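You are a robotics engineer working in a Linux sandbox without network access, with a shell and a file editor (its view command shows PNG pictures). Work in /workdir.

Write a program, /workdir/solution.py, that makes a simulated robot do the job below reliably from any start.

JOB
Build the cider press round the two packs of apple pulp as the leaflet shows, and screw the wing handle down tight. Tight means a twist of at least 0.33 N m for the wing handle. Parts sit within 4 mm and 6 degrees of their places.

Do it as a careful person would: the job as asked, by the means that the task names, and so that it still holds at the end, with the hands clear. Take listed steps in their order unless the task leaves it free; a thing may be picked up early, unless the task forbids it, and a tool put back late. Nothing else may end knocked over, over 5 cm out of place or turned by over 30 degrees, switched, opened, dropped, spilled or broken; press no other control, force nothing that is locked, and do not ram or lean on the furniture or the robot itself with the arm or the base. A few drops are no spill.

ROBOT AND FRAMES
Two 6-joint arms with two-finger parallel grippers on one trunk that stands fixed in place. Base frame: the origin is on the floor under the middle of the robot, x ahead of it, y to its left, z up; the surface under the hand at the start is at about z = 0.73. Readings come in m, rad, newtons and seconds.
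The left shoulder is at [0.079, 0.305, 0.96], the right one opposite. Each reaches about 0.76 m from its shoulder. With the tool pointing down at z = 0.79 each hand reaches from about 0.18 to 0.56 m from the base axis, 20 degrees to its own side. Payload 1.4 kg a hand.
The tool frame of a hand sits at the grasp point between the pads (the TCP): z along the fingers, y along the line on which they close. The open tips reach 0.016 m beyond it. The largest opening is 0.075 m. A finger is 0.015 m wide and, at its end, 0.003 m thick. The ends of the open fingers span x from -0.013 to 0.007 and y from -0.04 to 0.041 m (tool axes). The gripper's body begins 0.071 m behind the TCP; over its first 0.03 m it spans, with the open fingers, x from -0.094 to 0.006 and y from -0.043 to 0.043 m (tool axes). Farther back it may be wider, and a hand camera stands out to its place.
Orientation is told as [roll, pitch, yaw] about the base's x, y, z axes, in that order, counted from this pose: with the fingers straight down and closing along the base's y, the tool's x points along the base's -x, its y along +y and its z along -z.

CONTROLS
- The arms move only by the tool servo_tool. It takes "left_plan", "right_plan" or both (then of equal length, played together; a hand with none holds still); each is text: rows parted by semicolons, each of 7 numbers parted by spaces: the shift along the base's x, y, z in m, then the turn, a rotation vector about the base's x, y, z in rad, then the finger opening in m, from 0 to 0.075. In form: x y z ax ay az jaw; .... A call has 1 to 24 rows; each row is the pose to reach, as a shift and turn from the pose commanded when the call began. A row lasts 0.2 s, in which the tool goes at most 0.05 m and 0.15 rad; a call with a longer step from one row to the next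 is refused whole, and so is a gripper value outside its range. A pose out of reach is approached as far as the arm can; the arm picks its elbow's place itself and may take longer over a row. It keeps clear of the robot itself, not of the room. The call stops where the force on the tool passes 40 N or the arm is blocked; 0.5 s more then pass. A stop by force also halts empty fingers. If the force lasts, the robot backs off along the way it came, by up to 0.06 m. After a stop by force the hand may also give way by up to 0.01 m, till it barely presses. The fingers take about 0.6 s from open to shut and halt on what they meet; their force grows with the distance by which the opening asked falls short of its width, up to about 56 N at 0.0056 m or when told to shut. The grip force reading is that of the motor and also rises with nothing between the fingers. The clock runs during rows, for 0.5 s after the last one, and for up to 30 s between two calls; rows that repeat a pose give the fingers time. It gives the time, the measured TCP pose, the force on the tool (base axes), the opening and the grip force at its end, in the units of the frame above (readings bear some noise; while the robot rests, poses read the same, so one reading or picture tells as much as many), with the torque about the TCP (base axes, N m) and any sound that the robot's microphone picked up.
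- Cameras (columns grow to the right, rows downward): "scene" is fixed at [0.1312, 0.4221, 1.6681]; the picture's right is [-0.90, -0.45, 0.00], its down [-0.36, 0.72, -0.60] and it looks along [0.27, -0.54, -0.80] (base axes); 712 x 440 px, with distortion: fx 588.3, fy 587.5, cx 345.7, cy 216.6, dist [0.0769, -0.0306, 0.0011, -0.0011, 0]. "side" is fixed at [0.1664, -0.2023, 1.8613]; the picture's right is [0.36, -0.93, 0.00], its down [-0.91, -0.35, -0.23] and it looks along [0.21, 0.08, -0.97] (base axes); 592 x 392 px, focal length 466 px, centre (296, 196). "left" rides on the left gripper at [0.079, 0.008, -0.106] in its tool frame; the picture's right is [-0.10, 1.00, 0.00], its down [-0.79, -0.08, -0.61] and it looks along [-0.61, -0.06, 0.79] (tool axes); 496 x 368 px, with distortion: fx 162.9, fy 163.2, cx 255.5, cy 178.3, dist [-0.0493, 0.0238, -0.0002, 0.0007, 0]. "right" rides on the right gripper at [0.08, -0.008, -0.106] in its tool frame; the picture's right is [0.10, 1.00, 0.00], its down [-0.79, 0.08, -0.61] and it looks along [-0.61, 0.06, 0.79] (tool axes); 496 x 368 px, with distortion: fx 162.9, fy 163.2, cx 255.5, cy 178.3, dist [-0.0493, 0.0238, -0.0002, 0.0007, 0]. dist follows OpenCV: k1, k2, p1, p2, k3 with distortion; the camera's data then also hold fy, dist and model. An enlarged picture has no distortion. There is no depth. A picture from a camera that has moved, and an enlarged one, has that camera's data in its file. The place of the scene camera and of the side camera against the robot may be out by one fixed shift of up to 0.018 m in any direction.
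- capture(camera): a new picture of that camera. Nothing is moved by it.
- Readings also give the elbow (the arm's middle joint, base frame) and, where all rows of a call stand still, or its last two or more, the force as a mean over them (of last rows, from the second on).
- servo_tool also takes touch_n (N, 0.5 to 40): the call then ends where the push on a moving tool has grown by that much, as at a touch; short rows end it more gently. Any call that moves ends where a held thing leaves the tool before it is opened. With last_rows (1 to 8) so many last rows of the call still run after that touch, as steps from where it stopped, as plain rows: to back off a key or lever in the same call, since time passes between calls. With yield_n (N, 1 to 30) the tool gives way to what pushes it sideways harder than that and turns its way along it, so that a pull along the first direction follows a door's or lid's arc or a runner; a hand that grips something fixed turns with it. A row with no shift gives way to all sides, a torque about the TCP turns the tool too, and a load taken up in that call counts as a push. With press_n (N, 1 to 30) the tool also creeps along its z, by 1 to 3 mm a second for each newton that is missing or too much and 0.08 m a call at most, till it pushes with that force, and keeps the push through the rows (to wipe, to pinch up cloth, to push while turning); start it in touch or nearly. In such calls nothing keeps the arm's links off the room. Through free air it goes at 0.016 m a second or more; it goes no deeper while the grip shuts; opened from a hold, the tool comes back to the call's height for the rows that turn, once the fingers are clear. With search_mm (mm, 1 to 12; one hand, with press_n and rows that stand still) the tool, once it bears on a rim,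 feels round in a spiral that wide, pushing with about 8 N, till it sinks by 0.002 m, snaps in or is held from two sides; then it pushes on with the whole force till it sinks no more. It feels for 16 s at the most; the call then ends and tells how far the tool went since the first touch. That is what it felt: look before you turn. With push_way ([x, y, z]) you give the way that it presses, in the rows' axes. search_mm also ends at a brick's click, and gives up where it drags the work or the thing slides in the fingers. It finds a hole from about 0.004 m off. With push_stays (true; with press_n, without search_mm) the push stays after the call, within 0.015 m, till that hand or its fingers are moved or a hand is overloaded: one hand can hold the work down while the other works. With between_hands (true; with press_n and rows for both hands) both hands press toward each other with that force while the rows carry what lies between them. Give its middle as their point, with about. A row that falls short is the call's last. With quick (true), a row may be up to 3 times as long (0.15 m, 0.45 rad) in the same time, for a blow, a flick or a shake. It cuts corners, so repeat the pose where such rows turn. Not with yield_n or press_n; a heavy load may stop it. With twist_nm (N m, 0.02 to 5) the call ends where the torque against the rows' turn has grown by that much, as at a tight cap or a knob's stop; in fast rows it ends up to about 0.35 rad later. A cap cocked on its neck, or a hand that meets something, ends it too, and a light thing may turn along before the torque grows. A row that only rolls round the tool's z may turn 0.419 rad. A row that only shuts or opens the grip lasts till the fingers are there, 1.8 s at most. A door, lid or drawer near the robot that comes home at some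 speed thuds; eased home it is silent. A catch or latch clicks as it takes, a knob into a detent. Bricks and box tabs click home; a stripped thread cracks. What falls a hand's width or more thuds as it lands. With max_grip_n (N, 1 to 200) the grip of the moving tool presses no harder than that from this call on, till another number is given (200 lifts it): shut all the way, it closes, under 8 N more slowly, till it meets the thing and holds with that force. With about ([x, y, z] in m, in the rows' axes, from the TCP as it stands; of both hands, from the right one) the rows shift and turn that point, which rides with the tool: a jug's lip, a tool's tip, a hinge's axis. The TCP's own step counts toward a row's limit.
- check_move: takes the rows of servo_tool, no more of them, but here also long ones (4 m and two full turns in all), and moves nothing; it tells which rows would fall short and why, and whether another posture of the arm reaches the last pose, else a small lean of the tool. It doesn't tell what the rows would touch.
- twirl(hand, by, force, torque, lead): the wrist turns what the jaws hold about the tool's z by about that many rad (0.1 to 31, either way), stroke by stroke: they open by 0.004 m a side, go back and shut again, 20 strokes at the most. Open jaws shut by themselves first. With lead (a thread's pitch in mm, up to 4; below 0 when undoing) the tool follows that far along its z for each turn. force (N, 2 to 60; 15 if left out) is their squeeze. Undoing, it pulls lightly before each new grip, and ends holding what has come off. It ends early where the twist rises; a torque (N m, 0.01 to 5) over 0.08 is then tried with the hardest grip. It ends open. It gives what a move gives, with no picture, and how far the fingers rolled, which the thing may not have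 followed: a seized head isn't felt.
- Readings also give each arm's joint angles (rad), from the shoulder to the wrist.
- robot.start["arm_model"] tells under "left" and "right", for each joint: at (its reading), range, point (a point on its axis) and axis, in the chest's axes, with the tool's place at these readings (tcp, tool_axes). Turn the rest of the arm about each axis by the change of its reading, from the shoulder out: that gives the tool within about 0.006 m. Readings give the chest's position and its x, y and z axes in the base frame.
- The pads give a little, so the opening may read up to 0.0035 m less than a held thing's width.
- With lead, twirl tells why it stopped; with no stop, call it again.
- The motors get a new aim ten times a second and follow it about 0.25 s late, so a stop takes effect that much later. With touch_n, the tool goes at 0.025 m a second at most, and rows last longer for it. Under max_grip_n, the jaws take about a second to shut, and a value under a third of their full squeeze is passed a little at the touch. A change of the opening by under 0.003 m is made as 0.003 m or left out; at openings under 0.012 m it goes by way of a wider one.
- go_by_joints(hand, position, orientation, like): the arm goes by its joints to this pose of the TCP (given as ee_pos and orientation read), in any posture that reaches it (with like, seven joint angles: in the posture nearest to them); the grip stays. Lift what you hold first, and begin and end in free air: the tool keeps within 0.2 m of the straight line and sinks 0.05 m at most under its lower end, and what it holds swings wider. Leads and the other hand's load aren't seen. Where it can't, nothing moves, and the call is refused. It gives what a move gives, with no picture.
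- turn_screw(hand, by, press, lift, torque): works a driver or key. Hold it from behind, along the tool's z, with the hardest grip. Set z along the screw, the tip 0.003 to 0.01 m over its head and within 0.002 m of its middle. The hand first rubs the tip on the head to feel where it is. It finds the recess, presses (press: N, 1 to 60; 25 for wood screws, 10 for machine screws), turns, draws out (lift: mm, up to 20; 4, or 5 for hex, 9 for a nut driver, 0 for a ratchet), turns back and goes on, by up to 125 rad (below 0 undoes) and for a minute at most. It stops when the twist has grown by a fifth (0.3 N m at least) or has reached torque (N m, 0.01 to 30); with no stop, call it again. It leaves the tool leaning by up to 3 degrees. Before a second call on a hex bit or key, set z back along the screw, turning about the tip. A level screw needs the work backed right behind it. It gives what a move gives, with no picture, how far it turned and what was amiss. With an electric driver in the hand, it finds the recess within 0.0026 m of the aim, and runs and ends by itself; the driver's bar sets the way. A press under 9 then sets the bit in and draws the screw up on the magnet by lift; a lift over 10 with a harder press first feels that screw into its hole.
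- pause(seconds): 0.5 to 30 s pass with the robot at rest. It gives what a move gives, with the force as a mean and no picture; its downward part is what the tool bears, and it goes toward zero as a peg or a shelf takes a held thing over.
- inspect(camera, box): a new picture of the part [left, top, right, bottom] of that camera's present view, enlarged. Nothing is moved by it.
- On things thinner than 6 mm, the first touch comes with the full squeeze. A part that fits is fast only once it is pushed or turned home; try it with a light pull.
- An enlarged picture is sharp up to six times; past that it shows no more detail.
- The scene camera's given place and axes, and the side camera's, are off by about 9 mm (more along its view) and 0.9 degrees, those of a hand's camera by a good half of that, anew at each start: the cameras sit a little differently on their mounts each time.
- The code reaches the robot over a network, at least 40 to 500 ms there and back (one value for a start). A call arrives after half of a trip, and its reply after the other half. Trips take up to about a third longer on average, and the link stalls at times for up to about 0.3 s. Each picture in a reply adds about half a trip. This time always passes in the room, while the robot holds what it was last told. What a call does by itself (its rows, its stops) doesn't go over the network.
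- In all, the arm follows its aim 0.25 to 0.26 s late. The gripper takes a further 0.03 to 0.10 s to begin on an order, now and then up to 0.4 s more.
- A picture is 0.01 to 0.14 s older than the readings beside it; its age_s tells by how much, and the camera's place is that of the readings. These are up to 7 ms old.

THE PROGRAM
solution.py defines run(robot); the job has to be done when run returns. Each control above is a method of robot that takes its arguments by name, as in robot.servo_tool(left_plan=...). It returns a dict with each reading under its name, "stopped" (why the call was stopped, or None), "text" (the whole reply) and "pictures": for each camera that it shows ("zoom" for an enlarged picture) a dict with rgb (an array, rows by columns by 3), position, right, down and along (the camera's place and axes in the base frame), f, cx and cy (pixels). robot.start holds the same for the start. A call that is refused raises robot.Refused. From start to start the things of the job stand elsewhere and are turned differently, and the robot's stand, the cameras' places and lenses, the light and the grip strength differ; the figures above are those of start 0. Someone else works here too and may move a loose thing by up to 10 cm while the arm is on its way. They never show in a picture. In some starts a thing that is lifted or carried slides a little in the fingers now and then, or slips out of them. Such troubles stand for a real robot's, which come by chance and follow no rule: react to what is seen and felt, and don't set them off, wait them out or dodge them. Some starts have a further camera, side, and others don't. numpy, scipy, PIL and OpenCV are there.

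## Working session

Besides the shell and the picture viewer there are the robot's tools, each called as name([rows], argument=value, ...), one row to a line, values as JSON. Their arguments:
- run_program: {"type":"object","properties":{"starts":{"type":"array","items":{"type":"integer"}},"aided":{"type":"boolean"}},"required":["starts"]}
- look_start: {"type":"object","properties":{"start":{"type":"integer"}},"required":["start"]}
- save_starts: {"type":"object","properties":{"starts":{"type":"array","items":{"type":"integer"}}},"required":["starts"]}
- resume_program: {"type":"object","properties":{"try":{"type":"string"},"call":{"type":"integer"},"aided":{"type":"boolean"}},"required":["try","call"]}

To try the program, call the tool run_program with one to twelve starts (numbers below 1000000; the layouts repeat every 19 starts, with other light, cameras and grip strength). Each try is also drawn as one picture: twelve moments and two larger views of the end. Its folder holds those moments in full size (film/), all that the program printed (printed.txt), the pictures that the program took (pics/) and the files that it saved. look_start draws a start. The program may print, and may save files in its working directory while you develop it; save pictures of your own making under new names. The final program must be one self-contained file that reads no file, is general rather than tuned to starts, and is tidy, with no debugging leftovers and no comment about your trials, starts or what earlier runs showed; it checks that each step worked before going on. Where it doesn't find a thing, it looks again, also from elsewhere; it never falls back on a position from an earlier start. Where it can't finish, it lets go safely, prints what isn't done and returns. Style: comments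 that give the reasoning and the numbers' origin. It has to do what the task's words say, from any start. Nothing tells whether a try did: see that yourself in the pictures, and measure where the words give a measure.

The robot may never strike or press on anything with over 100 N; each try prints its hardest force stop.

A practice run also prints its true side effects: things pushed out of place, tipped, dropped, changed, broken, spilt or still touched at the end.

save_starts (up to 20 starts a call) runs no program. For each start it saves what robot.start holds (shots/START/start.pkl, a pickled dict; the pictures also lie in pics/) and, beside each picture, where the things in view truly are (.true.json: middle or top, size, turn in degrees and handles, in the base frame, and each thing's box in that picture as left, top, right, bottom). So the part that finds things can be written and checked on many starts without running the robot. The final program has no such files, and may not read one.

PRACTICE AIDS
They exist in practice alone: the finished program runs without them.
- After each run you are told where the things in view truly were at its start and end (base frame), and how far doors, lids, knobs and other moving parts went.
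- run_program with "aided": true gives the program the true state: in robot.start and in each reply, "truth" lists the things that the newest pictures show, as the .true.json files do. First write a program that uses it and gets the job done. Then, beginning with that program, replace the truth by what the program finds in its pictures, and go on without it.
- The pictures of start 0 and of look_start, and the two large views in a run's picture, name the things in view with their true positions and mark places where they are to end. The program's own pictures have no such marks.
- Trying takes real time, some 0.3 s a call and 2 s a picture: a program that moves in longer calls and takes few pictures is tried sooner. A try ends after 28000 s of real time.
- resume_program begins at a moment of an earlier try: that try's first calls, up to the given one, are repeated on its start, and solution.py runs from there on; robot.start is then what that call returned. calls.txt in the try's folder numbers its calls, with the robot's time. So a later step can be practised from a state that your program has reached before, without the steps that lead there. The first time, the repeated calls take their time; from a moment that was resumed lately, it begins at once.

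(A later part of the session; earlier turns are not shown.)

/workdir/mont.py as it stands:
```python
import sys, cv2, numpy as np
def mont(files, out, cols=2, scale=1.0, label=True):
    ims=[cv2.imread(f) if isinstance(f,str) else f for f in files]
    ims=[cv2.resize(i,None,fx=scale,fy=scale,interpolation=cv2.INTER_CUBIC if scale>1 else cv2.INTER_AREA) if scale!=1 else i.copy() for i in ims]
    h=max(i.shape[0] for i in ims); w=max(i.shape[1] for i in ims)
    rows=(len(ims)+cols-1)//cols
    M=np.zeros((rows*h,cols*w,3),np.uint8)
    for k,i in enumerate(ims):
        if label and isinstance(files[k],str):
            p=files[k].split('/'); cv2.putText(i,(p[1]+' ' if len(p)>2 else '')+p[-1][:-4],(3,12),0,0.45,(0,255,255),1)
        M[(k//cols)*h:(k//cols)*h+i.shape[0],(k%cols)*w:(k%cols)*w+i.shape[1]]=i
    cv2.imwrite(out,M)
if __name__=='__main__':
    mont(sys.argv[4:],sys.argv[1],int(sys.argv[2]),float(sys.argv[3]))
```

```bash
cd /workdir && ls && ls src exp && wc -l src/*.py exp/dev.py fake.py devlib.py
```

```text
__pycache__
devlib.py
exp
fake.py
mk.sh
mont.py
pics
runs
shots
solution.py
src
start0
tr.py
exp:
base.py
dev.py
e1.py
e2.py
e3.py
e4.py
e5.py
e6.py

src:
a_geom.py
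b_kin.py
c_shape.py
d_view.py
e_parts.py
f_belief.py
g_arm.py
h_sight.py
i_cell.py
j_plan.py
k_find.py
  119 src/a_geom.py
   79 src/b_kin.py
  207 src/c_shape.py
   87 src/d_view.py
  202 src/e_parts.py
   95 src/f_belief.py
  147 src/g_arm.py
  132 src/h_sight.py
  167 src/i_cell.py
  207 src/j_plan.py
  102 src/k_find.py
   92 exp/dev.py
   26 fake.py
   90 devlib.py
 1752 total
```

```bash
cd /workdir && cat src/a_geom.py src/b_kin.py src/c_shape.py
```

```text
import copy
import heapq
import itertools
import math

import cv2
import numpy as np
from scipy.linalg import block_diag
from scipy.spatial.transform import Rotation

UP = np.array([0.0, 0.0, 1.0])
TOOL_DOWN = np.diag([-1.0, 1.0, -1.0])    # tool axes at roll = pitch = yaw = 0
DEG = math.pi / 180


def rot(v):
    """Rotation matrix of a rotation vector."""
    return cv2.Rodrigues(np.asarray(v, float).reshape(3, 1))[0]


def rotvec(R):
    return Rotation.from_matrix(R).as_rotvec()


def rx(a):
    return rot([a, 0, 0])


def ry(a):
    return rot([0, a, 0])


def rz(a):
    return rot([0, 0, a])


def pose(R=None, p=(0, 0, 0)):
    T = np.eye(4)
    if R is not None:
        T[:3, :3] = R
    T[:3, 3] = p
    return T


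def inv(T):
    out = T.copy()
    out[..., :3, :3] = np.swapaxes(T[..., :3, :3], -1, -2)
    out[..., :3, 3] = -np.einsum("...ji,...j->...i", T[..., :3, :3], T[..., :3, 3])
    return out


def apply(T, pts):
    """Points moved by one pose, or by each of a stack of poses."""
    shift = T[:3, 3] if T.ndim == 2 else T[:, None, :3, 3]
    return np.asarray(pts, float) @ np.swapaxes(T[..., :3, :3], -1, -2) + shift


def nudged(T, twist):
    """T shifted and turned by a small twist along and about its own axes."""
    return T @ pose(rot(twist[3:]), twist[:3])


def twist_of(T):
    return np.r_[T[:3, 3], rotvec(T[:3, :3])]


def adjoint(T):
    """Carries a twist from the frame T into the outer frame."""
    A = np.zeros((6, 6))
    A[:3, :3] = A[3:, 3:] = T[:3, :3]
    A[:3, 3:] = np.cross(T[:3, 3], T[:3, :3].T).T
    return A


def turned(T, v, about):
    """T turned by the rotation vector v (outer axes) about the point `about`."""
    R = rot(v)
    return pose(R @ T[:3, :3], R @ (T[:3, 3] - about) + about)


def blend(A, B, s):
    v = rotvec(B[:3, :3] @ A[:3, :3].T)
    return pose(rot(v * s) @ A[:3, :3], A[:3, 3] + s * (B[:3, 3] - A[:3, 3]))


def gap(A, B):
    """Shift and turn (outer axes) that lead from pose A to pose B."""
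    return B[:3, 3] - A[:3, 3], rotvec(B[:3, :3] @ A[:3, :3].T)


def unit(v):
    v = np.asarray(v, float)
    return v / (np.linalg.norm(v) + 1e-12)


def norm(v):
    return float(np.linalg.norm(v))


def wrap(a, period=2 * math.pi):
    return (a + period / 2) % period - period / 2


def yaw_of(T):
    return math.atan2(T[1, 0] - T[0, 1], T[0, 0] + T[1, 1])


def tilt_of(T):
    return math.acos(min(1.0, max(-1.0, T[2, 2])))


def shifted(T, shifts):
    """Copies of the pose or poses T, moved by `shifts` (outer axes)."""
    shifts = np.asarray(shifts, float)
    out = np.broadcast_to(T, np.broadcast_shapes(T.shape[:-2], shifts.shape[:-1]) + (4, 4)).copy()
    out[..., :3, 3] += shifts
    return out




# ---------------------------------------------------------------- kinematics
# Link lengths from robot.start["arm_model"], turned back to the posture with an
# upright upper arm and the tool straight down. Joint angles are counted from
# that posture and have the same sense on both arms: swivel, shoulder, elbow,
# wrist pitch, wrist yaw, roll.
SWIVEL_X, SWIVEL_Y, SHOULDER_OUT, SHOULDER_Z = 0.06, 0.3, 0.02, 0.96
UPPER, FORE, FORE_UP = 0.264, 0.245, 0.06
WRIST, TOOL_LEN, TOOL_OFF = 0.074, 0.1663, 0.044
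FORE_LEN, FORE_ANGLE = math.hypot(FORE, FORE_UP), math.atan2(FORE_UP, FORE)
Q_LOW = np.array([-2.58, -1.535, -1.32, -3.106, -1.535, -2.059])
Q_HIGH = np.array([2.58, 2.059, 1.483, -0.035, 1.535, 2.059])
JOINT_AXES = [2, 1, 1, 1, 0, 2]
LINKS = [(SHOULDER_OUT, 0, 0), (0, 0, UPPER), (FORE, 0, FORE_UP), (0, 0, -WRIST), (0, 0, 0), (-TOOL_OFF, 0, -TOOL_LEN)]
SIDE = {"left": 1, "right": -1}


def joints_of(hand, reading):
    s, h = SIDE[hand], math.pi / 2
    a = reading
    return np.array([-s * a[0], a[1], a[3] - h, a[4] - h, s * (a[5] - h), s * a[6]])


def links(hand, q):
    """Frames [..., 7, 4, 4] of the six joints, each after its turn, and of the tool."""
    q = np.asarray(q, float)
    T = pose(None, [SWIVEL_X, SIDE[hand] * SWIVEL_Y, SHOULDER_Z])
    frames = []
    for n, (k, link) in enumerate(zip(JOINT_AXES, LINKS)):
        i, j = (k + 1) % 3, (k + 2) % 3
        turn = np.tile(np.eye(4), q.shape[:-1] + (1, 1))
        turn[..., i, i] = turn[..., j, j] = np.cos(q[..., n])
        turn[..., j, i], turn[..., i, j] = np.sin(q[..., n]), -np.sin(q[..., n])
        frames.append(T @ turn)
        T = frames[-1] @ pose(None, link)
    return np.stack(frames + [T @ pose(TOOL_DOWN)], -3)


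def fk(hand, q):
    return links(hand, q)[..., 6, :, :]


def joint_twists(hand, q):
    """The twist (base frame, about its origin) of the tool for a unit turn of each joint, as columns."""
    frames = links(hand, q)
    axes = frames[np.arange(6), :3, JOINT_AXES]
    return np.c_[np.cross(frames[:6, :3, 3], axes), axes].T


def ik(hand, T, bias=np.zeros(6)):
    """Joint angles (elbow up) for tool poses T[..., 4, 4], and the reserve of each.

    The reserve is the smallest distance to a joint's limit or to the stretched
    elbow, in rad; it is negative for a pose out of reach. The limits hold for
    the motors' readings, which are short of the true angles by `bias`.
    """
    x, z, p = T[..., :3, 0], T[..., :3, 2], T[..., :3, 3]
    w = p - TOOL_OFF * x - TOOL_LEN * z
    dx, dy = w[..., 0] - SWIVEL_X, w[..., 1] - SIDE[hand] * SWIVEL_Y
    swivel = np.arctan2(dy, dx)
    c, s = np.cos(swivel), np.sin(swivel)
    zu, zv = c * z[..., 0] + s * z[..., 1], c * z[..., 1] - s * z[..., 0]
    pitch = np.arctan2(-zu, -z[..., 2])
    yaw = np.arcsin(np.clip(zv, -1, 1))
    u = np.hypot(dx, dy) - SHOULDER_OUT + WRIST * np.sin(pitch)
    h = w[..., 2] - SHOULDER_Z + WRIST * np.cos(pitch)
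    span = np.hypot(u, h)
    bend = np.arccos(np.clip((span ** 2 - UPPER ** 2 - FORE_LEN ** 2) / (2 * UPPER * FORE_LEN), -1, 1))
    shoulder = np.arctan2(u, h) - np.arctan2(FORE_LEN * np.sin(bend), UPPER + FORE_LEN * np.cos(bend))
    elbow = bend - (math.pi / 2 - FORE_ANGLE)
    xu, xv = c * x[..., 0] + s * x[..., 1], c * x[..., 1] - s * x[..., 0]
    ahead = np.cos(pitch) * xu - np.sin(pitch) * x[..., 2]
    above = np.sin(pitch) * xu + np.cos(pitch) * x[..., 2]
    roll = np.arctan2(-(np.cos(yaw) * xv + np.sin(yaw) * above), -ahead)
    q = np.stack([swivel, shoulder, elbow, pitch - shoulder - elbow, yaw, roll], -1)
    reserve = np.minimum(q - bias - Q_LOW, Q_HIGH - q + bias).min(-1)
    reserve = np.minimum(reserve, bend - bias[2] - 0.25 - 10 * np.maximum(span - UPPER - FORE_LEN, 0))
    return q, reserve


# -------------------------------------------------------------------- shapes
class Convex:
    """The points with normals @ x <= offsets, and within `radius` of an upright axis if given."""

    def __init__(self, normals, offsets, radius=None, centre=(0, 0)):
        self.normals, self.offsets = np.array(normals, float), np.array(offsets, float)
        self.radius, self.centre = radius, np.array(centre, float)

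    def span(self, origin, rays):
        """Where the rays origin + t * rays go in and come out."""
        along = rays @ self.normals.T
        along = np.where(np.abs(along) < 1e-12, 1e-12, along)
        t = (self.offsets - self.normals @ origin) / along
        enter, leave = np.where(along < 0, t, -1e9).max(1), np.where(along > 0, t, 1e9).min(1)
        if self.radius:
            o, d = origin[:2] - self.centre, rays[:, :2]
            a, b = (d * d).sum(1) + 1e-15, d @ o
            root = np.sqrt(np.maximum(b * b - a * (o @ o - self.radius ** 2), 0))
            enter, leave = np.maximum(enter, (-b - root) / a), np.minimum(leave, (-b + root) / a)
        return enter, leave

    def distance(self, pts):
        """Signed distance of points, a lower bound near the corners."""
        d = (pts @ self.normals.T - self.offsets).max(-1)
        if self.radius:
            d = np.maximum(d, np.linalg.norm(pts[..., :2] - self.centre, axis=-1) - self.radius)
        return d


def slab(z0, z1, radius=None, centre=(0, 0)):
    return Convex([-UP, UP], [-z0, z1], radius, centre)


def oblong(x0, x1, y0, y1, yaw=0.0):
    return np.array([[x0, y0], [x1, y0], [x1, y1], [x0, y1]]) @ rz(yaw)[:2, :2].T


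def bow(radius, flat, z, facets):
    """Corners of the part of a circle beyond x = flat."""
    a = np.linspace(-1, 1, facets + 1) * math.acos(flat / radius)
    return np.c_[radius * np.cos(a), radius * np.sin(a), np.full(len(a), z)]


class Shape:
    """A part as solids (each less an optional hollow) and as samples of its edges.

    An edge sample is a row of: point, tangent, the normals of its two faces,
    the radius to which the edge is rounded, the number of its stretch, and how it
    shows: 0 always, 1 only as a contour, 2 never.
    """

    def __init__(self, step=0.002):
        self.step = step
        self.solids, self.barrels, self.edges = [], [], np.zeros((0, 15))

    def add_edge(self, pts, tangent, n1, n2, bevel, soft=0):
        rows = np.zeros((len(pts), 15))
        rows[:, 0:3], rows[:, 3:6], rows[:, 6:9], rows[:, 9:12] = pts, tangent, n1, n2
        # Samples share a number, and so their errors, in stretches of about 20 mm.
        stretch = np.arange(len(pts)) * max(1, round(len(pts) * self.step / 0.02)) // len(pts)
        rows[:, 12], rows[:, 13], rows[:, 14] = bevel, len(self.edges) + stretch, soft
        self.edges = np.vstack([self.edges, rows])

    def line(self, a, b, n1, n2, bevel=0.0, soft=0):
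        a, b = np.array(a, float), np.array(b, float)
        n = max(1, int(norm(b - a) / self.step + 0.137))
        self.add_edge(a + np.outer((np.arange(n) + 0.5) / n, b - a), unit(b - a), n1, n2, bevel, soft)

    def arc(self, radius, z, face, side=1, bevel=0.0, centre=(0, 0)):
        n = max(16, int(2 * math.pi * radius / self.step + 0.137))
        a = 2 * math.pi * (np.arange(n) + 0.5) / n
        out = np.c_[np.cos(a), np.sin(a), np.zeros(n)]
        self.add_edge(radius * out + [*centre, z], np.cross(UP, out), side * out, face * UP, bevel)

    def walls(self, outline, z0, z1, bevel=0.0, side=1, edges="tbv"):
        """Top, bottom and vertical edges of an upright prism; returns the prism."""
        pts = np.c_[outline, np.zeros(len(outline))]
        normals = [unit(np.cross(b - a, UP)) for a, b in zip(pts, np.roll(pts, -1, 0))]
        for k, (a, b) in enumerate(zip(pts, np.roll(pts, -1, 0))):
            n, before = side * normals[k], side * normals[k - 1]
            if "t" in edges:
                self.line(a + z1 * UP, b + z1 * UP, n, UP, bevel)
            if "b" in edges:
                self.line(a + z0 * UP, b + z0 * UP, n, -UP, bevel)
            if "v" in edges:
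                self.line(a + z0 * UP, a + z1 * UP, n, before, bevel)
        return Convex(normals + [-UP, UP], [n @ a for n, a in zip(normals, pts)] + [-z0, z1])

    def prism(self, outline, z0, z1, bevel=0.0, edges="tbv", hollow=None):
        self.solids.append((self.walls(outline, z0, z1, bevel, 1, edges), hollow))

    def bore(self, radius, z0, z1, bevel=0.0, edges="tb"):
        for key, z, face in (("t", z1, 1), ("b", z0, -1)):
            if key in edges:
                self.arc(radius, z, face, -1, bevel)
        return slab(z0 - 1e-4, z1 + 1e-4, radius)

    def cylinder(self, radius, z0, z1, bevel=0.0, edges="tbv", hollow=None, centre=(0, 0)):
        for key, z, face in (("t", z1, 1), ("b", z0, -1)):
            if key in edges:
                self.arc(radius, z, face, 1, bevel, centre)
        if "v" in edges:
            self.barrels.append((radius, z0 + bevel, z1 - bevel, centre))
        self.solids.append((slab(z0, z1, radius, centre), hollow))

    def loft(self, rings, bevel=0.0, crease=0.8):
        """A convex body through rings of corners (anticlockwise about the way they are stacked).

        Edges whose faces meet at less than `crease` rad count only as contours.
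        """
        rings = np.array(rings, float)
        after = np.roll(rings, -1, 1)
        sides = np.cross(after[1:] - rings[:-1], rings[1:] - after[:-1])
        sides /= np.linalg.norm(sides, axis=2, keepdims=True)
        ends = [sign * unit(np.cross(rings[k], after[k]).sum(0)) for sign, k in ((-1, 0), (1, -1))]
        for i, j in np.ndindex(rings.shape[:2]):
            below = sides[i - 1, j] if i else ends[0]
            above = sides[i, j] if i < len(sides) else ends[1]
            edges = [(after[i, j], below, above)]
            if i < len(sides):
                edges.append((rings[i + 1, j], sides[i, j], sides[i, j - 1]))
            for end, n1, n2 in edges:
                self.line(rings[i, j], end, n1, n2, bevel, n1 @ n2 > math.cos(crease))
        normals = np.vstack([sides.reshape(-1, 3), ends])
        self.solids.append((Convex(normals, (rings.reshape(-1, 3) @ normals.T).max(0)), None))

    def done(self):
        """Work out the bounding box and the points by which contact is tested."""
        pts = [self.edges[:, :3]]
        for radius, z0, z1, centre in self.barrels:
            n = max(6, int(2 * math.pi * radius / 0.012))
            a, z = np.meshgrid(2 * math.pi * np.arange(n) / n, np.arange(z0, z1, 0.005))
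            pts.append(np.c_[radius * np.cos(a.ravel()) + centre[0], radius * np.sin(a.ravel()) + centre[1], z.ravel()])
        pts = np.vstack(pts)
        self.low, self.high = pts.min(0), pts.max(0)
        self.middle, self.radius = (self.low + self.high) / 2, norm(self.high - self.low) / 2
        self.corners = np.array([np.where(k, self.high, self.low) for k in np.ndindex(2, 2, 2)])
        self.points = pts[np.unique(np.round(pts / max(0.004, self.step)), axis=0, return_index=True)[1]]
        return self

    def outline(self, eye):
        """The edge samples that face the eye: points, tangents, edge numbers, the points before rounding."""
        e = self.edges
        ray = e[:, :3] - eye
        front1, front2 = (ray * e[:, 6:9]).sum(1) < 0, (ray * e[:, 9:12]).sum(1) < 0
        contour = front1 != front2
        # A rounded edge shows its contour, or its highlight, a little inside the sharp corner.
        middle = e[:, 6:9] + e[:, 9:12]
        out = np.where(contour[:, None], np.cross(ray, e[:, 3:6]), middle)
        out *= (np.where((out * middle).sum(1) < 0, -1, 1) / (np.linalg.norm(out, axis=1) + 1e-12))[:, None]
        inset = middle / np.maximum(1 + (e[:, 6:9] * e[:, 9:12]).sum(1), 0.3)[:, None]
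        seen = (contour & (e[:, 14] < 2)) | (front1 & (e[:, 14] == 0))
        parts = [np.c_[e[:, :3] + e[:, 12:13] * (out - inset), e[:, 3:6], e[:, 13], e[:, :3]][seen]]
        for k, (radius, z0, z1, centre) in enumerate(self.barrels):
            to_eye = eye[:2] - centre
            n = max(1, int((z1 - z0) / self.step + 0.137))
            for side in (-1, 1):
                a = math.atan2(to_eye[1], to_eye[0]) + side * math.acos(min(1, radius / (norm(to_eye) + 1e-9)))
                x, y = centre[0] + radius * math.cos(a), centre[1] + radius * math.sin(a)
                rows = np.tile([x, y, 0, 0, 0, 1, -100.0 * (2 * k + 1 + (side > 0)), x, y, 0], (n, 1))
                rows[:, 2] = rows[:, 9] = z0 + (z1 - z0) * (np.arange(n) + 0.5) / n
                parts.append(rows)
        rows = np.vstack(parts)
        return rows[:, :3], rows[:, 3:6], rows[:, 6], rows[:, 7:]

    def depth(self, origin, rays, graze=0.0):
        """First t at which each of the unit rays is inside the part for longer than `graze`."""
        first = np.full(len(rays), 1e9)
        to_middle = self.middle - origin
        near = np.nonzero(to_middle @ to_middle - (rays @ to_middle) ** 2 < self.radius ** 2)[0]
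        for solid, hollow in self.solids if len(near) else ():
            enter, leave = solid.span(origin, rays[near])
            enter = np.maximum(enter, 0)
            if hollow is not None:
                h0, h1 = hollow.span(origin, rays[near])
                enter = np.where((h0 <= enter + graze) & (h1 > enter), h1, enter)
            first[near] = np.where(leave - enter > graze, np.minimum(first[near], enter), first[near])
        return first

    def distance(self, pts):
        d = np.full(pts.shape[:-1], 1e9)
        for solid, hollow in self.solids:
            ds = solid.distance(pts)
            d = np.minimum(d, ds if hollow is None else np.maximum(ds, -hollow.distance(pts)))
        return d


def clearance(a, poses_a, b, poses_b, cap):
    """The gap between two shapes, up to `cap`, for each pair of poses [n, 4, 4] or [4, 4]."""
    a_in_b = (inv(poses_b) @ poses_a).reshape(-1, 4, 4)
    gaps = np.full(len(a_in_b), cap)
    sides = ((a, b, a_in_b), (b, a, inv(a_in_b)))
    near = np.ones(len(gaps), bool)
    for one, other, T in sides:
        box = apply(T, one.corners)
        near &= ((box.min(1) < other.high + cap) & (box.max(1) > other.low - cap)).all(1)
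    near = np.nonzero(near)[0]
    for chunk in np.array_split(near, len(near) // 200 + 1) if len(near) else ():
        for one, other, T in sides:
            pts = apply(T[chunk], one.points)
            k, j = np.nonzero(((pts > other.low - cap) & (pts < other.high + cap)).all(2))
            np.minimum.at(gaps, chunk[k], other.distance(pts[k, j]))
    return gaps
```

```bash
cd /workdir && cat src/d_view.py src/e_parts.py src/f_belief.py
```

```text
# ------------------------------------------------------------------ pictures
def colour_of(rgb):
    """Brightness and two colour differences, the latter stressed: shading and wood grain change mostly the first."""
    c = np.log(cv2.GaussianBlur(rgb.astype(np.float32), (0, 0), 0.7) + 60) * 1.35
    r, g, b = c[..., 0], c[..., 1], c[..., 2]
    return np.dstack([(r + g + b) / 3, 1.2 * (r - g), 1.2 * (g - b)])


class View:
    """One picture with its lens, and the edge measures taken from it."""

    def __init__(self, picture):
        self.rgb = np.ascontiguousarray(picture["rgb"])
        self.height, self.width = self.rgb.shape[:2]
        self.focal = np.array([picture["f"], picture.get("fy", picture["f"])], float)
        self.centre = np.array([picture["cx"], picture["cy"]], float)
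        self.dist = np.array(picture.get("dist", np.zeros(5)), float)
        self.corner = 1.2 * ((self.centre / self.focal) ** 2).sum()
        u, _, vt = np.linalg.svd(np.c_[picture["right"], picture["down"], picture["along"]])
        self.given = pose(u @ vt, picture["position"])
        self.colour = colour_of(self.rgb)
        self.fields = {}

    def enlarged(self, box):
        """The lens, without a picture, that an enlargement of `box` would have."""
        lens, zoom = copy.copy(self), self.width / (box[2] - box[0])
        lens.focal, lens.centre = self.focal * zoom, (self.centre - box[:2]) * zoom
        return lens

    def project(self, pts):
        """Pixels of points given in the camera's frame."""
        z = np.maximum(pts[..., 2], 1e-3)
        x, y = np.clip(pts[..., 0] / z, -4, 4), np.clip(pts[..., 1] / z, -4, 4)
        if self.dist.any():
            k1, k2, p1, p2, k3 = self.dist
            r2 = x * x + y * y
            tame = np.minimum(r2, self.corner)
            g = 1 + tame * (k1 + tame * (k2 + tame * k3))
            x, y = x * g + 2 * p1 * x * y + p2 * (r2 + 2 * x * x), y * g + p1 * (r2 + 2 * y * y) + 2 * p2 * x * y
        return np.stack([x, y], -1) * self.focal + self.centre - 0.5

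    def rays(self, pixels):
        """Directions in the camera's frame (z = 1) of pixels."""
        K = np.array([[self.focal[0], 0, self.centre[0] - 0.5], [0, self.focal[1], self.centre[1] - 0.5], [0, 0, 1]])
        xy = cv2.undistortPoints(np.asarray(pixels, float).reshape(-1, 1, 2), K, self.dist).reshape(-1, 2)
        return np.c_[xy, np.ones(len(xy))]

    def inside(self, px, margin=3):
        return ((px[..., 0] > margin) & (px[..., 0] < self.width - 1 - margin)
                & (px[..., 1] > margin) & (px[..., 1] < self.height - 1 - margin))

    def field(self, blur):
        """Edge direction as a doubled-angle vector, near 1 long on clear edges; clutter averages out."""
        if blur not in self.fields:
            if blur:
                self.fields[blur] = cv2.GaussianBlur(self.field(0), (0, 0), blur) * math.sqrt(1 + blur ** 2 / 2)
            else:
                gx, gy = (cv2.Sobel(self.colour, cv2.CV_32F, *d, scale=1 / 8) for d in ((1, 0), (0, 1)))
                xx, xy, yy = (gx * gx).sum(2), (gx * gy).sum(2), (gy * gy).sum(2)
                level = xx + yy + 1.5 * cv2.GaussianBlur(xx + yy, (0, 0), 3) + 0.015 ** 2
                self.fields[0] = np.dstack([xx - yy, 2 * xy]) / level[..., None]
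        return self.fields[blur]

    def edge_score(self, px, normals, blur):
        """How well the picture's edges at px[hypothesis, sample] run along the model's."""
        px = px.astype(np.float32)
        out = []
        for k in range(0, len(px), 20000):
            out.append(cv2.remap(self.field(blur), px[k:k + 20000], None, cv2.INTER_LINEAR))
        f = np.concatenate(out)
        nx, ny = normals[..., 0], normals[..., 1]
        return f[..., 0] * (nx * nx - ny * ny) + f[..., 1] * 2 * nx * ny

    def edges_near(self, px, normals, reach):
        """Offsets (px) and strengths (0..1) of the picture's edges along each normal."""
        steps = np.arange(-reach - 2, reach + 3, dtype=np.float32)
        line = px[:, None] + steps[None, :, None] * normals[:, None]
        tangent = (normals[:, ::-1] * [-1, 1])[:, None]
        profile = sum(cv2.remap(self.colour, (line + t * tangent).astype(np.float32), None, cv2.INTER_LINEAR,
                                borderMode=cv2.BORDER_REPLICATE) for t in (-3, -1.5, 0, 1.5, 3)) / 5
        slope = np.linalg.norm(profile[:, 2:] - profile[:, :-2], axis=2) / 2
        before, here, after = slope[:, :-2], slope[:, 1:-1], slope[:, 2:]
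        peak = (here > before) & (here >= after)
        offset = steps[2:-2] + np.clip(0.5 * (after - before) / (2 * here - before - after + 1e-9), -0.5, 0.5)
        return offset, peak * here ** 2 / (here ** 2 + 0.025 ** 2 + 0.15 * slope.max(1, keepdims=True) ** 2)
# --------------------------------------------------------------------- parts
# All sizes are in metres and come from fitting these outlines to close pictures
# of the parts. Each part's frame has z up as it is fitted in the press, with its
# origin in the bottom face; round parts, packs and plates have it on their axis.
TABLE_Z, BOARD = 0.73, 0.009
SLOT_R, SLOT_TOP, PAN_FLOOR, SPINDLE_TOP = 0.0616, 0.047, 0.030, 0.2155
STAVE = np.array([0.011, 0.042, 0.115])
PACK_R, PACK_FLAT, PACK_H = 0.0482, 0.0082, 0.094
PLATE_H, BLOCK_H, COLLAR_H, WING_H = 0.037, 0.024, 0.014, 0.030


def pan_shape():
    """The spindle is the z axis, the spout points along -x and the rib runs along y."""
    s = Shape(0.003)
    s.arc(0.1006, 0.0447, 1, -1, 0.001)
    s.cylinder(0.107, 0.0275, 0.0447, 0.001, hollow=slab(PAN_FLOOR, 1, 0.1006))
    s.cylinder(0.0059, PAN_FLOOR, SPINDLE_TOP - 0.004, edges="v")
    s.cylinder(0.0042, SPINDLE_TOP - 0.004, SPINDLE_TOP, edges="t")
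    for k in range(8):
        a = (k + 0.5) * math.pi / 4
        slot = s.walls(oblong(0.0563, 0.067, -0.0211, 0.0211, a), PAN_FLOOR, SLOT_TOP + 1e-5, 0.0006, -1, "t")
        s.prism(oblong(0.0526, 0.072, -0.0246, 0.0246, a), PAN_FLOOR, SLOT_TOP, 0.0006, "t", slot)
    for a in (0, math.pi):
        s.prism(oblong(-0.0044, 0.0044, 0.007, 0.052, a), PAN_FLOOR, 0.0405, 0.0008, "t")
    gutter = s.walls(oblong(-0.14, -0.1, -0.012, 0.012), 0.026, 0.04, 0.0008, -1, "")
    s.prism(oblong(-0.1317, -0.1, -0.0157, 0.0157), 0.022, 0.038, 0.0008, "tbv", gutter)
    for k in range(4):
        a = (k + 0.5) * math.pi / 2
        s.cylinder(0.0135, 0, 0.029, 0, "b", centre=(0.0993 * math.cos(a), 0.0993 * math.sin(a)))
    return s.done()


def box_shape(x0, x1, y0, y1, z0, z1, bevel=0.0, step=0.002):
    s = Shape(step)
    s.prism(oblong(x0, x1, y0, y1), z0, z1, bevel)
    return s.done()


def stave_shape():
    """Both ends are chamfered all round."""
    s, (thick, wide, tall) = Shape(), STAVE * [0.5, 0.5, 1]
    rings = ((0.0016, 0), (0, 0.0032), (0, tall - 0.0032), (0.0016, tall))
    s.loft([np.c_[oblong(cut - thick, thick - cut, cut - wide, wide - cut), [z] * 4] for cut, z in rings], crease=0.3)
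    return s.done()


def pack_shape():
    s = Shape(0.003)
    rings = ((0.0025, 0), (0, 0.008), (0, PACK_H - 0.008), (0.0025, PACK_H))
    s.loft([bow(PACK_R - inset, PACK_FLAT + inset, z, 10) for inset, z in rings])
    return s.done()


def hoop_shape():
    s = Shape(0.003)
    s.cylinder(0.0765, 0, 0.0187, 0.001, hollow=s.bore(0.0555, 0.0157, 0.0187, 0.0003))
    for a in (0, math.pi):
        s.prism(oblong(-0.0155, 0.0155, 0.0634, 0.0687, a), 0.0187, 0.041, 0.0012)
    return s.done()


def plate_shape():
    s = Shape()
    s.loft([bow(0.0515, 0.0078, z, 12) for z in (0, 0.0132)], 0.0003)
    s.prism(oblong(0.0212, 0.0368, -0.0298, 0.0298), 0.0132, PLATE_H, 0.001)
    return s.done()


def block_shape():
    s = Shape()
    s.prism(oblong(-0.046, 0.046, -0.018, 0.018), 0, BLOCK_H, 0.0003, hollow=s.bore(0.0069, 0, BLOCK_H))
    return s.done()


def collar_shape():
    s = Shape()
    s.cylinder(0.019, 0, COLLAR_H, 0.0007, hollow=s.bore(0.0066, 0, COLLAR_H, 0.0007))
    return s.done()


def wing_shape():
    s = Shape()
    s.cylinder(0.015, 0, WING_H, 0.0007, hollow=s.bore(0.0061, 0, WING_H, 0.0005))
    for a in (0, math.pi):
        s.prism(oblong(-0.0055, 0.0055, 0.012, 0.0485, a), 0.013, WING_H, 0.0025)
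    return s.done()


def rack_shape():
    """A board with four grooves across x, each for two staves; the origin is amid the staves, on the table."""
    s = Shape(0.004)
    s.prism(oblong(-0.1906, 0.112, -0.1153, 0.1153), 0, BOARD, 0.0005, "t")
    for x in (np.arange(4) - 1.5) * 0.055:
        for side in (-0.0109, 0.0109):
            s.prism(oblong(x + side - 0.0046, x + side + 0.0046, -0.08, 0.08), BOARD, 0.0316, 0.0005, "t")
    return s.done()


def finger_shape(sides, opening=0.0):
    """The fingers on the given sides (+1, -1) of the tool's y axis."""
    s = Shape()
    # In mm: z, then x of the back and of the front, then the thickness.
    layers = [(-57, -90, 10, 22), (-45, -86, 9.4, 17.8), (-35, -60, 8.7, 14.3), (-24, -37.8, 7.9, 10.3),
              (-12, -27.7, 7, 6.7), (9, -12.1, 5.5, 4.2), (16, -6, 5, 3.2)]
    for side in sides:
        rings = [np.c_[oblong(back, front, *sorted(side * (np.array([0.5, thick]) + 500 * opening))), [z] * 4] / 1000
                 for z, back, front, thick in layers]
        for pair in zip(rings, rings[1:]):
            s.loft(pair)
    # No edge shows where two layers meet, and near its root the finger is only roughly of this shape.
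    x, z, level = s.edges[:, 0], s.edges[:, 2], np.abs(s.edges[:, 5]) < 0.01
    s.edges[(level & (z < 0.015)) | (z < -0.045) | ((z < -0.024) & (x < 0)), 14] = 2
    return s.done()


def palm_shape():
    """The gripper's body and motor, in the tool's frame."""
    s = Shape(0.006)
    s.prism(oblong(-0.092, 0.008, -0.044, 0.044), -0.084, -0.057)
    s.cylinder(0.030, -0.2, -0.084, centre=(-TOOL_OFF, 0))
    return s.done()


def stalk_shape():
    """The hand's camera on its stalk, in the tool's frame."""
    s = Shape(0.006)
    s.prism(oblong(-0.02, 0.066, -0.016, 0.016), -0.125, -0.1)
    s.prism(oblong(0.064, 0.101, -0.024, 0.024), -0.131, -0.092)
    return s.done()


FINGERS, PALM, STALK = {side: finger_shape([side]) for side in (1, -1)}, palm_shape(), stalk_shape()
# Boxes round the upper arm, the forearm and the wrist, each with the joint whose frame it rides in.
LIMBS = [(1, box_shape(-0.035, 0.035, -0.045, 0.045, 0.04, UPPER + 0.04, step=0.015)),
         (2, box_shape(-0.04, FORE + 0.035, -0.04, 0.04, 0.015, FORE_UP + 0.035, step=0.015)),
         (3, box_shape(-0.04, 0.08, -0.036, 0.036, -WRIST - 0.035, 0.035, step=0.012))]


def hand_bodies(tool, opening):
    """Shapes and poses of the two fingers, the palm and the camera."""
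    across = tool[..., :3, 1] * np.asarray(opening)[..., None] / 2
    return [(FINGERS[side], shifted(tool, side * across)) for side in FINGERS] + [(PALM, tool), (STALK, tool)]


def pinches(points, axis, width, cost=0.0, step=7.5):
    """Grips at `points` that close along the level `axis`, coming from every direction round it."""
    grips = []
    for point in np.array(points, float).reshape(-1, 3) / 1000:
        for angle in np.arange(-180, 180, step) * DEG:
            along = rot(np.multiply(axis, angle)) @ -UP
            # The middle of a pad's flat end lies 6 mm beyond the TCP.
            grips.append((pose(np.c_[np.cross(axis, along), axis, along], point - 0.006 * along), width / 1000, cost))
    return grips


class Kind:
    """A sort of part: its shape, the turns that leave it looking the same, and the ways to hold it.

    `rough` is how closely its outline follows the model.
    """

    def __init__(self, name, shape, symmetry=1, grips=(), rough=0.0003):
        self.name, self.shape, self.rough = name, shape, rough
        self.turns = np.array([pose(rz(2 * math.pi * k / symmetry)) for k in range(symmetry)])
        if grips:
            tools, widths, costs = map(np.array, zip(*grips))
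            gaps = [clearance(body, poses, shape, np.eye(4), 0.003) for body, poses in hand_bodies(tools, widths + 0.006)]
            free = np.min(gaps, 0) > 0.0015
            self.tools, self.widths, self.costs = tools[free], widths[free], costs[free]


def part_kinds():
    """Points are in mm in the part's frame; a grip costs more the less firmly it holds."""
    x, y = np.eye(3)[:2]
    stave, pack, hoop, plate, block, collar, wing = ([] for _ in range(7))
    for z, cost in ((111, 1.0), (106, 0.4), (98, 0.1), (85, 0.1), (65, 0.2), (48, 0.3)):
        stave += pinches([0, 0, z], y, 42, cost + 0.3) + pinches([0, 0, z], x, 11, cost)
        stave += pinches([[0, -12, z], [0, 12, z]], x, 11, cost + 0.3, 15)
    hoop += pinches([0, 66, 32], y, 5.3) + pinches([0, 66, 32], -y, 5.3)
    for sign in (1, -1):
        for off, width, cost in ((0, 40, 0), (10, 39.7, 0.1), (17, 38.5, 0.4), (23, 37, 1.0)):
            for side in {off, -off}:
                pack += pinches([[8.2 + width / 2, side, z] for z in (84, 74, 55)], sign * x, width, cost)
        for a in np.arange(-60, 61, 20) * DEG:
            hoop += pinches(rz(a) @ [66, 0, 13], sign * rz(a) @ x, 21, 0.8, 15)
        for off, cost in ((0, 0), (11, 0.2), (21, 0.5)):
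            plate += pinches([[29, side, 28] for side in {off, -off}], sign * x, 15.6, cost)
        plate += pinches([29, 0, 28], sign * y, 59.6, 0.2)
    for off, cost in ((0, 0), (14, 0.2), (28, 0.6)):
        block += pinches([[side, 0, 15] for side in {off, -off}], y, 36, cost)
    for z, cost in ((10, 0), (12, 0.2), (14, 0.6)):
        collar += pinches([0, 0, z], y, 38, cost)
    wing += pinches([0, 0, 16], x, 30) + pinches([0, 0, 22], x, 30, 0.2)
    wing += pinches([[0, 30, 22], [0, -30, 22]], x, 11, 0.5)
    return {kind.name: kind for kind in (
        Kind("pan", pan_shape()), Kind("rack", rack_shape(), rough=0.0006),
        Kind("stave", stave_shape(), 2, stave), Kind("pack", pack_shape(), 1, pack, 0.0015),
        Kind("hoop", hoop_shape(), 2, hoop), Kind("plate", plate_shape(), 1, plate),
        Kind("block", block_shape(), 2, block), Kind("collar", collar_shape(), 24, collar),
        Kind("wing", wing_shape(), 2, wing))}


# -------------------------------------------------------------------- belief
class Belief:
    """One Kalman filter over the errors of everything whose pose matters.

    Cameras, arms and things all enrol here. A picture tells how a thing lies
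    against a camera; the filter shares the surprise out among them, so the arms
    and cameras get calibrated by the same looks that find the parts.
    """

    def __init__(self):
        self.cov = np.zeros((0, 0))
        self.members = []

    def enrol(self, member, spread):
        start = len(self.cov)
        self.cov = block_diag(self.cov, np.diag(np.square(spread)))
        self.members.append(member)
        return slice(start, len(self.cov))

    def retire(self, member):
        keep = np.r_[:member.slot.start, member.slot.stop:len(self.cov)]
        self.cov, size = self.cov[np.ix_(keep, keep)], len(self.cov) - len(keep)
        place = self.members.index(member)
        del self.members[place]
        for later in self.members[place:]:
            later.slot = slice(later.slot.start - size, later.slot.stop - size)

    def relation(self, frame, other):
        """How the twist of `frame` against `other` (None: the base), in its own axes, hangs on the errors."""
        return adjoint(inv(frame.T)) @ (frame.jacobian() - (other.jacobian() if other else 0))

    def spread(self, frame, other):
        H = self.relation(frame, other)
        return H @ self.cov @ H.T

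    def fuse(self, frame, other, seen, info, pull=np.zeros(6)):
        """Take in that `frame` lies at `seen` in `other`; info and pull are the fit's curvature and slope."""
        applied = np.zeros(len(self.cov))
        for _ in range(3):
            H = self.relation(frame, other)
            miss = twist_of(inv(frame.T) @ (other.T if other else np.eye(4)) @ seen)
            PH = self.cov @ H.T
            gain = PH @ np.linalg.inv(np.eye(6) + info @ H @ PH)
            errors = gain @ (info @ (miss + H @ applied) + pull)
            for member in self.members:
                member.correct((errors - applied)[member.slot])
            applied = errors
        self.cov -= gain @ info @ PH.T
        self.cov = (self.cov + self.cov.T) / 2


class Frame:
    """A pose in a parent frame (None: the base), with an uncertain twist in its own axes."""

    def __init__(self, belief, parent, local, spread):
        self.belief, self.parent, self.local = belief, parent, local
        self.slot = belief.enrol(self, spread)

    @property
    def T(self):
        return self.parent.T @ self.local if self.parent else self.local

    def jacobian(self):
        J = self.parent.jacobian() if self.parent else np.zeros((6, len(self.belief.cov)))
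        J[:, self.slot] += adjoint(self.T)
        return J

    def correct(self, errors):
        self.local = nudged(self.local, errors)

    def attach(self, parent):
        """From now on ride with `parent`."""
        H, cov = self.belief.relation(self, parent), self.belief.cov
        self.local = inv(parent.T) @ self.T if parent else self.T
        self.parent = parent
        cov[self.slot] = H @ cov
        cov[:, self.slot] = cov @ H.T

    def loosen(self, spread, axes=None):
        """Allow for an unseen shift and turn along and about `axes` (its own if None)."""
        A = np.eye(6) if axes is None else adjoint(inv(self.T) @ axes)
        self.belief.cov[self.slot, self.slot] += A @ np.diag(np.square(spread)) @ A.T

    def reset(self, parent, local, spread, axes=None):
        """Forget what was known, and start anew."""
        self.parent, self.local = parent, local
        self.belief.cov[self.slot] = self.belief.cov[:, self.slot] = 0
        self.loosen(spread, axes)


def spread6(shift, turn):
    """Six spreads from one or three for the shift (mm) and for the turn (degrees)."""
    return np.r_[np.ones(3) * shift / 1000, np.ones(3) * turn * DEG]
```

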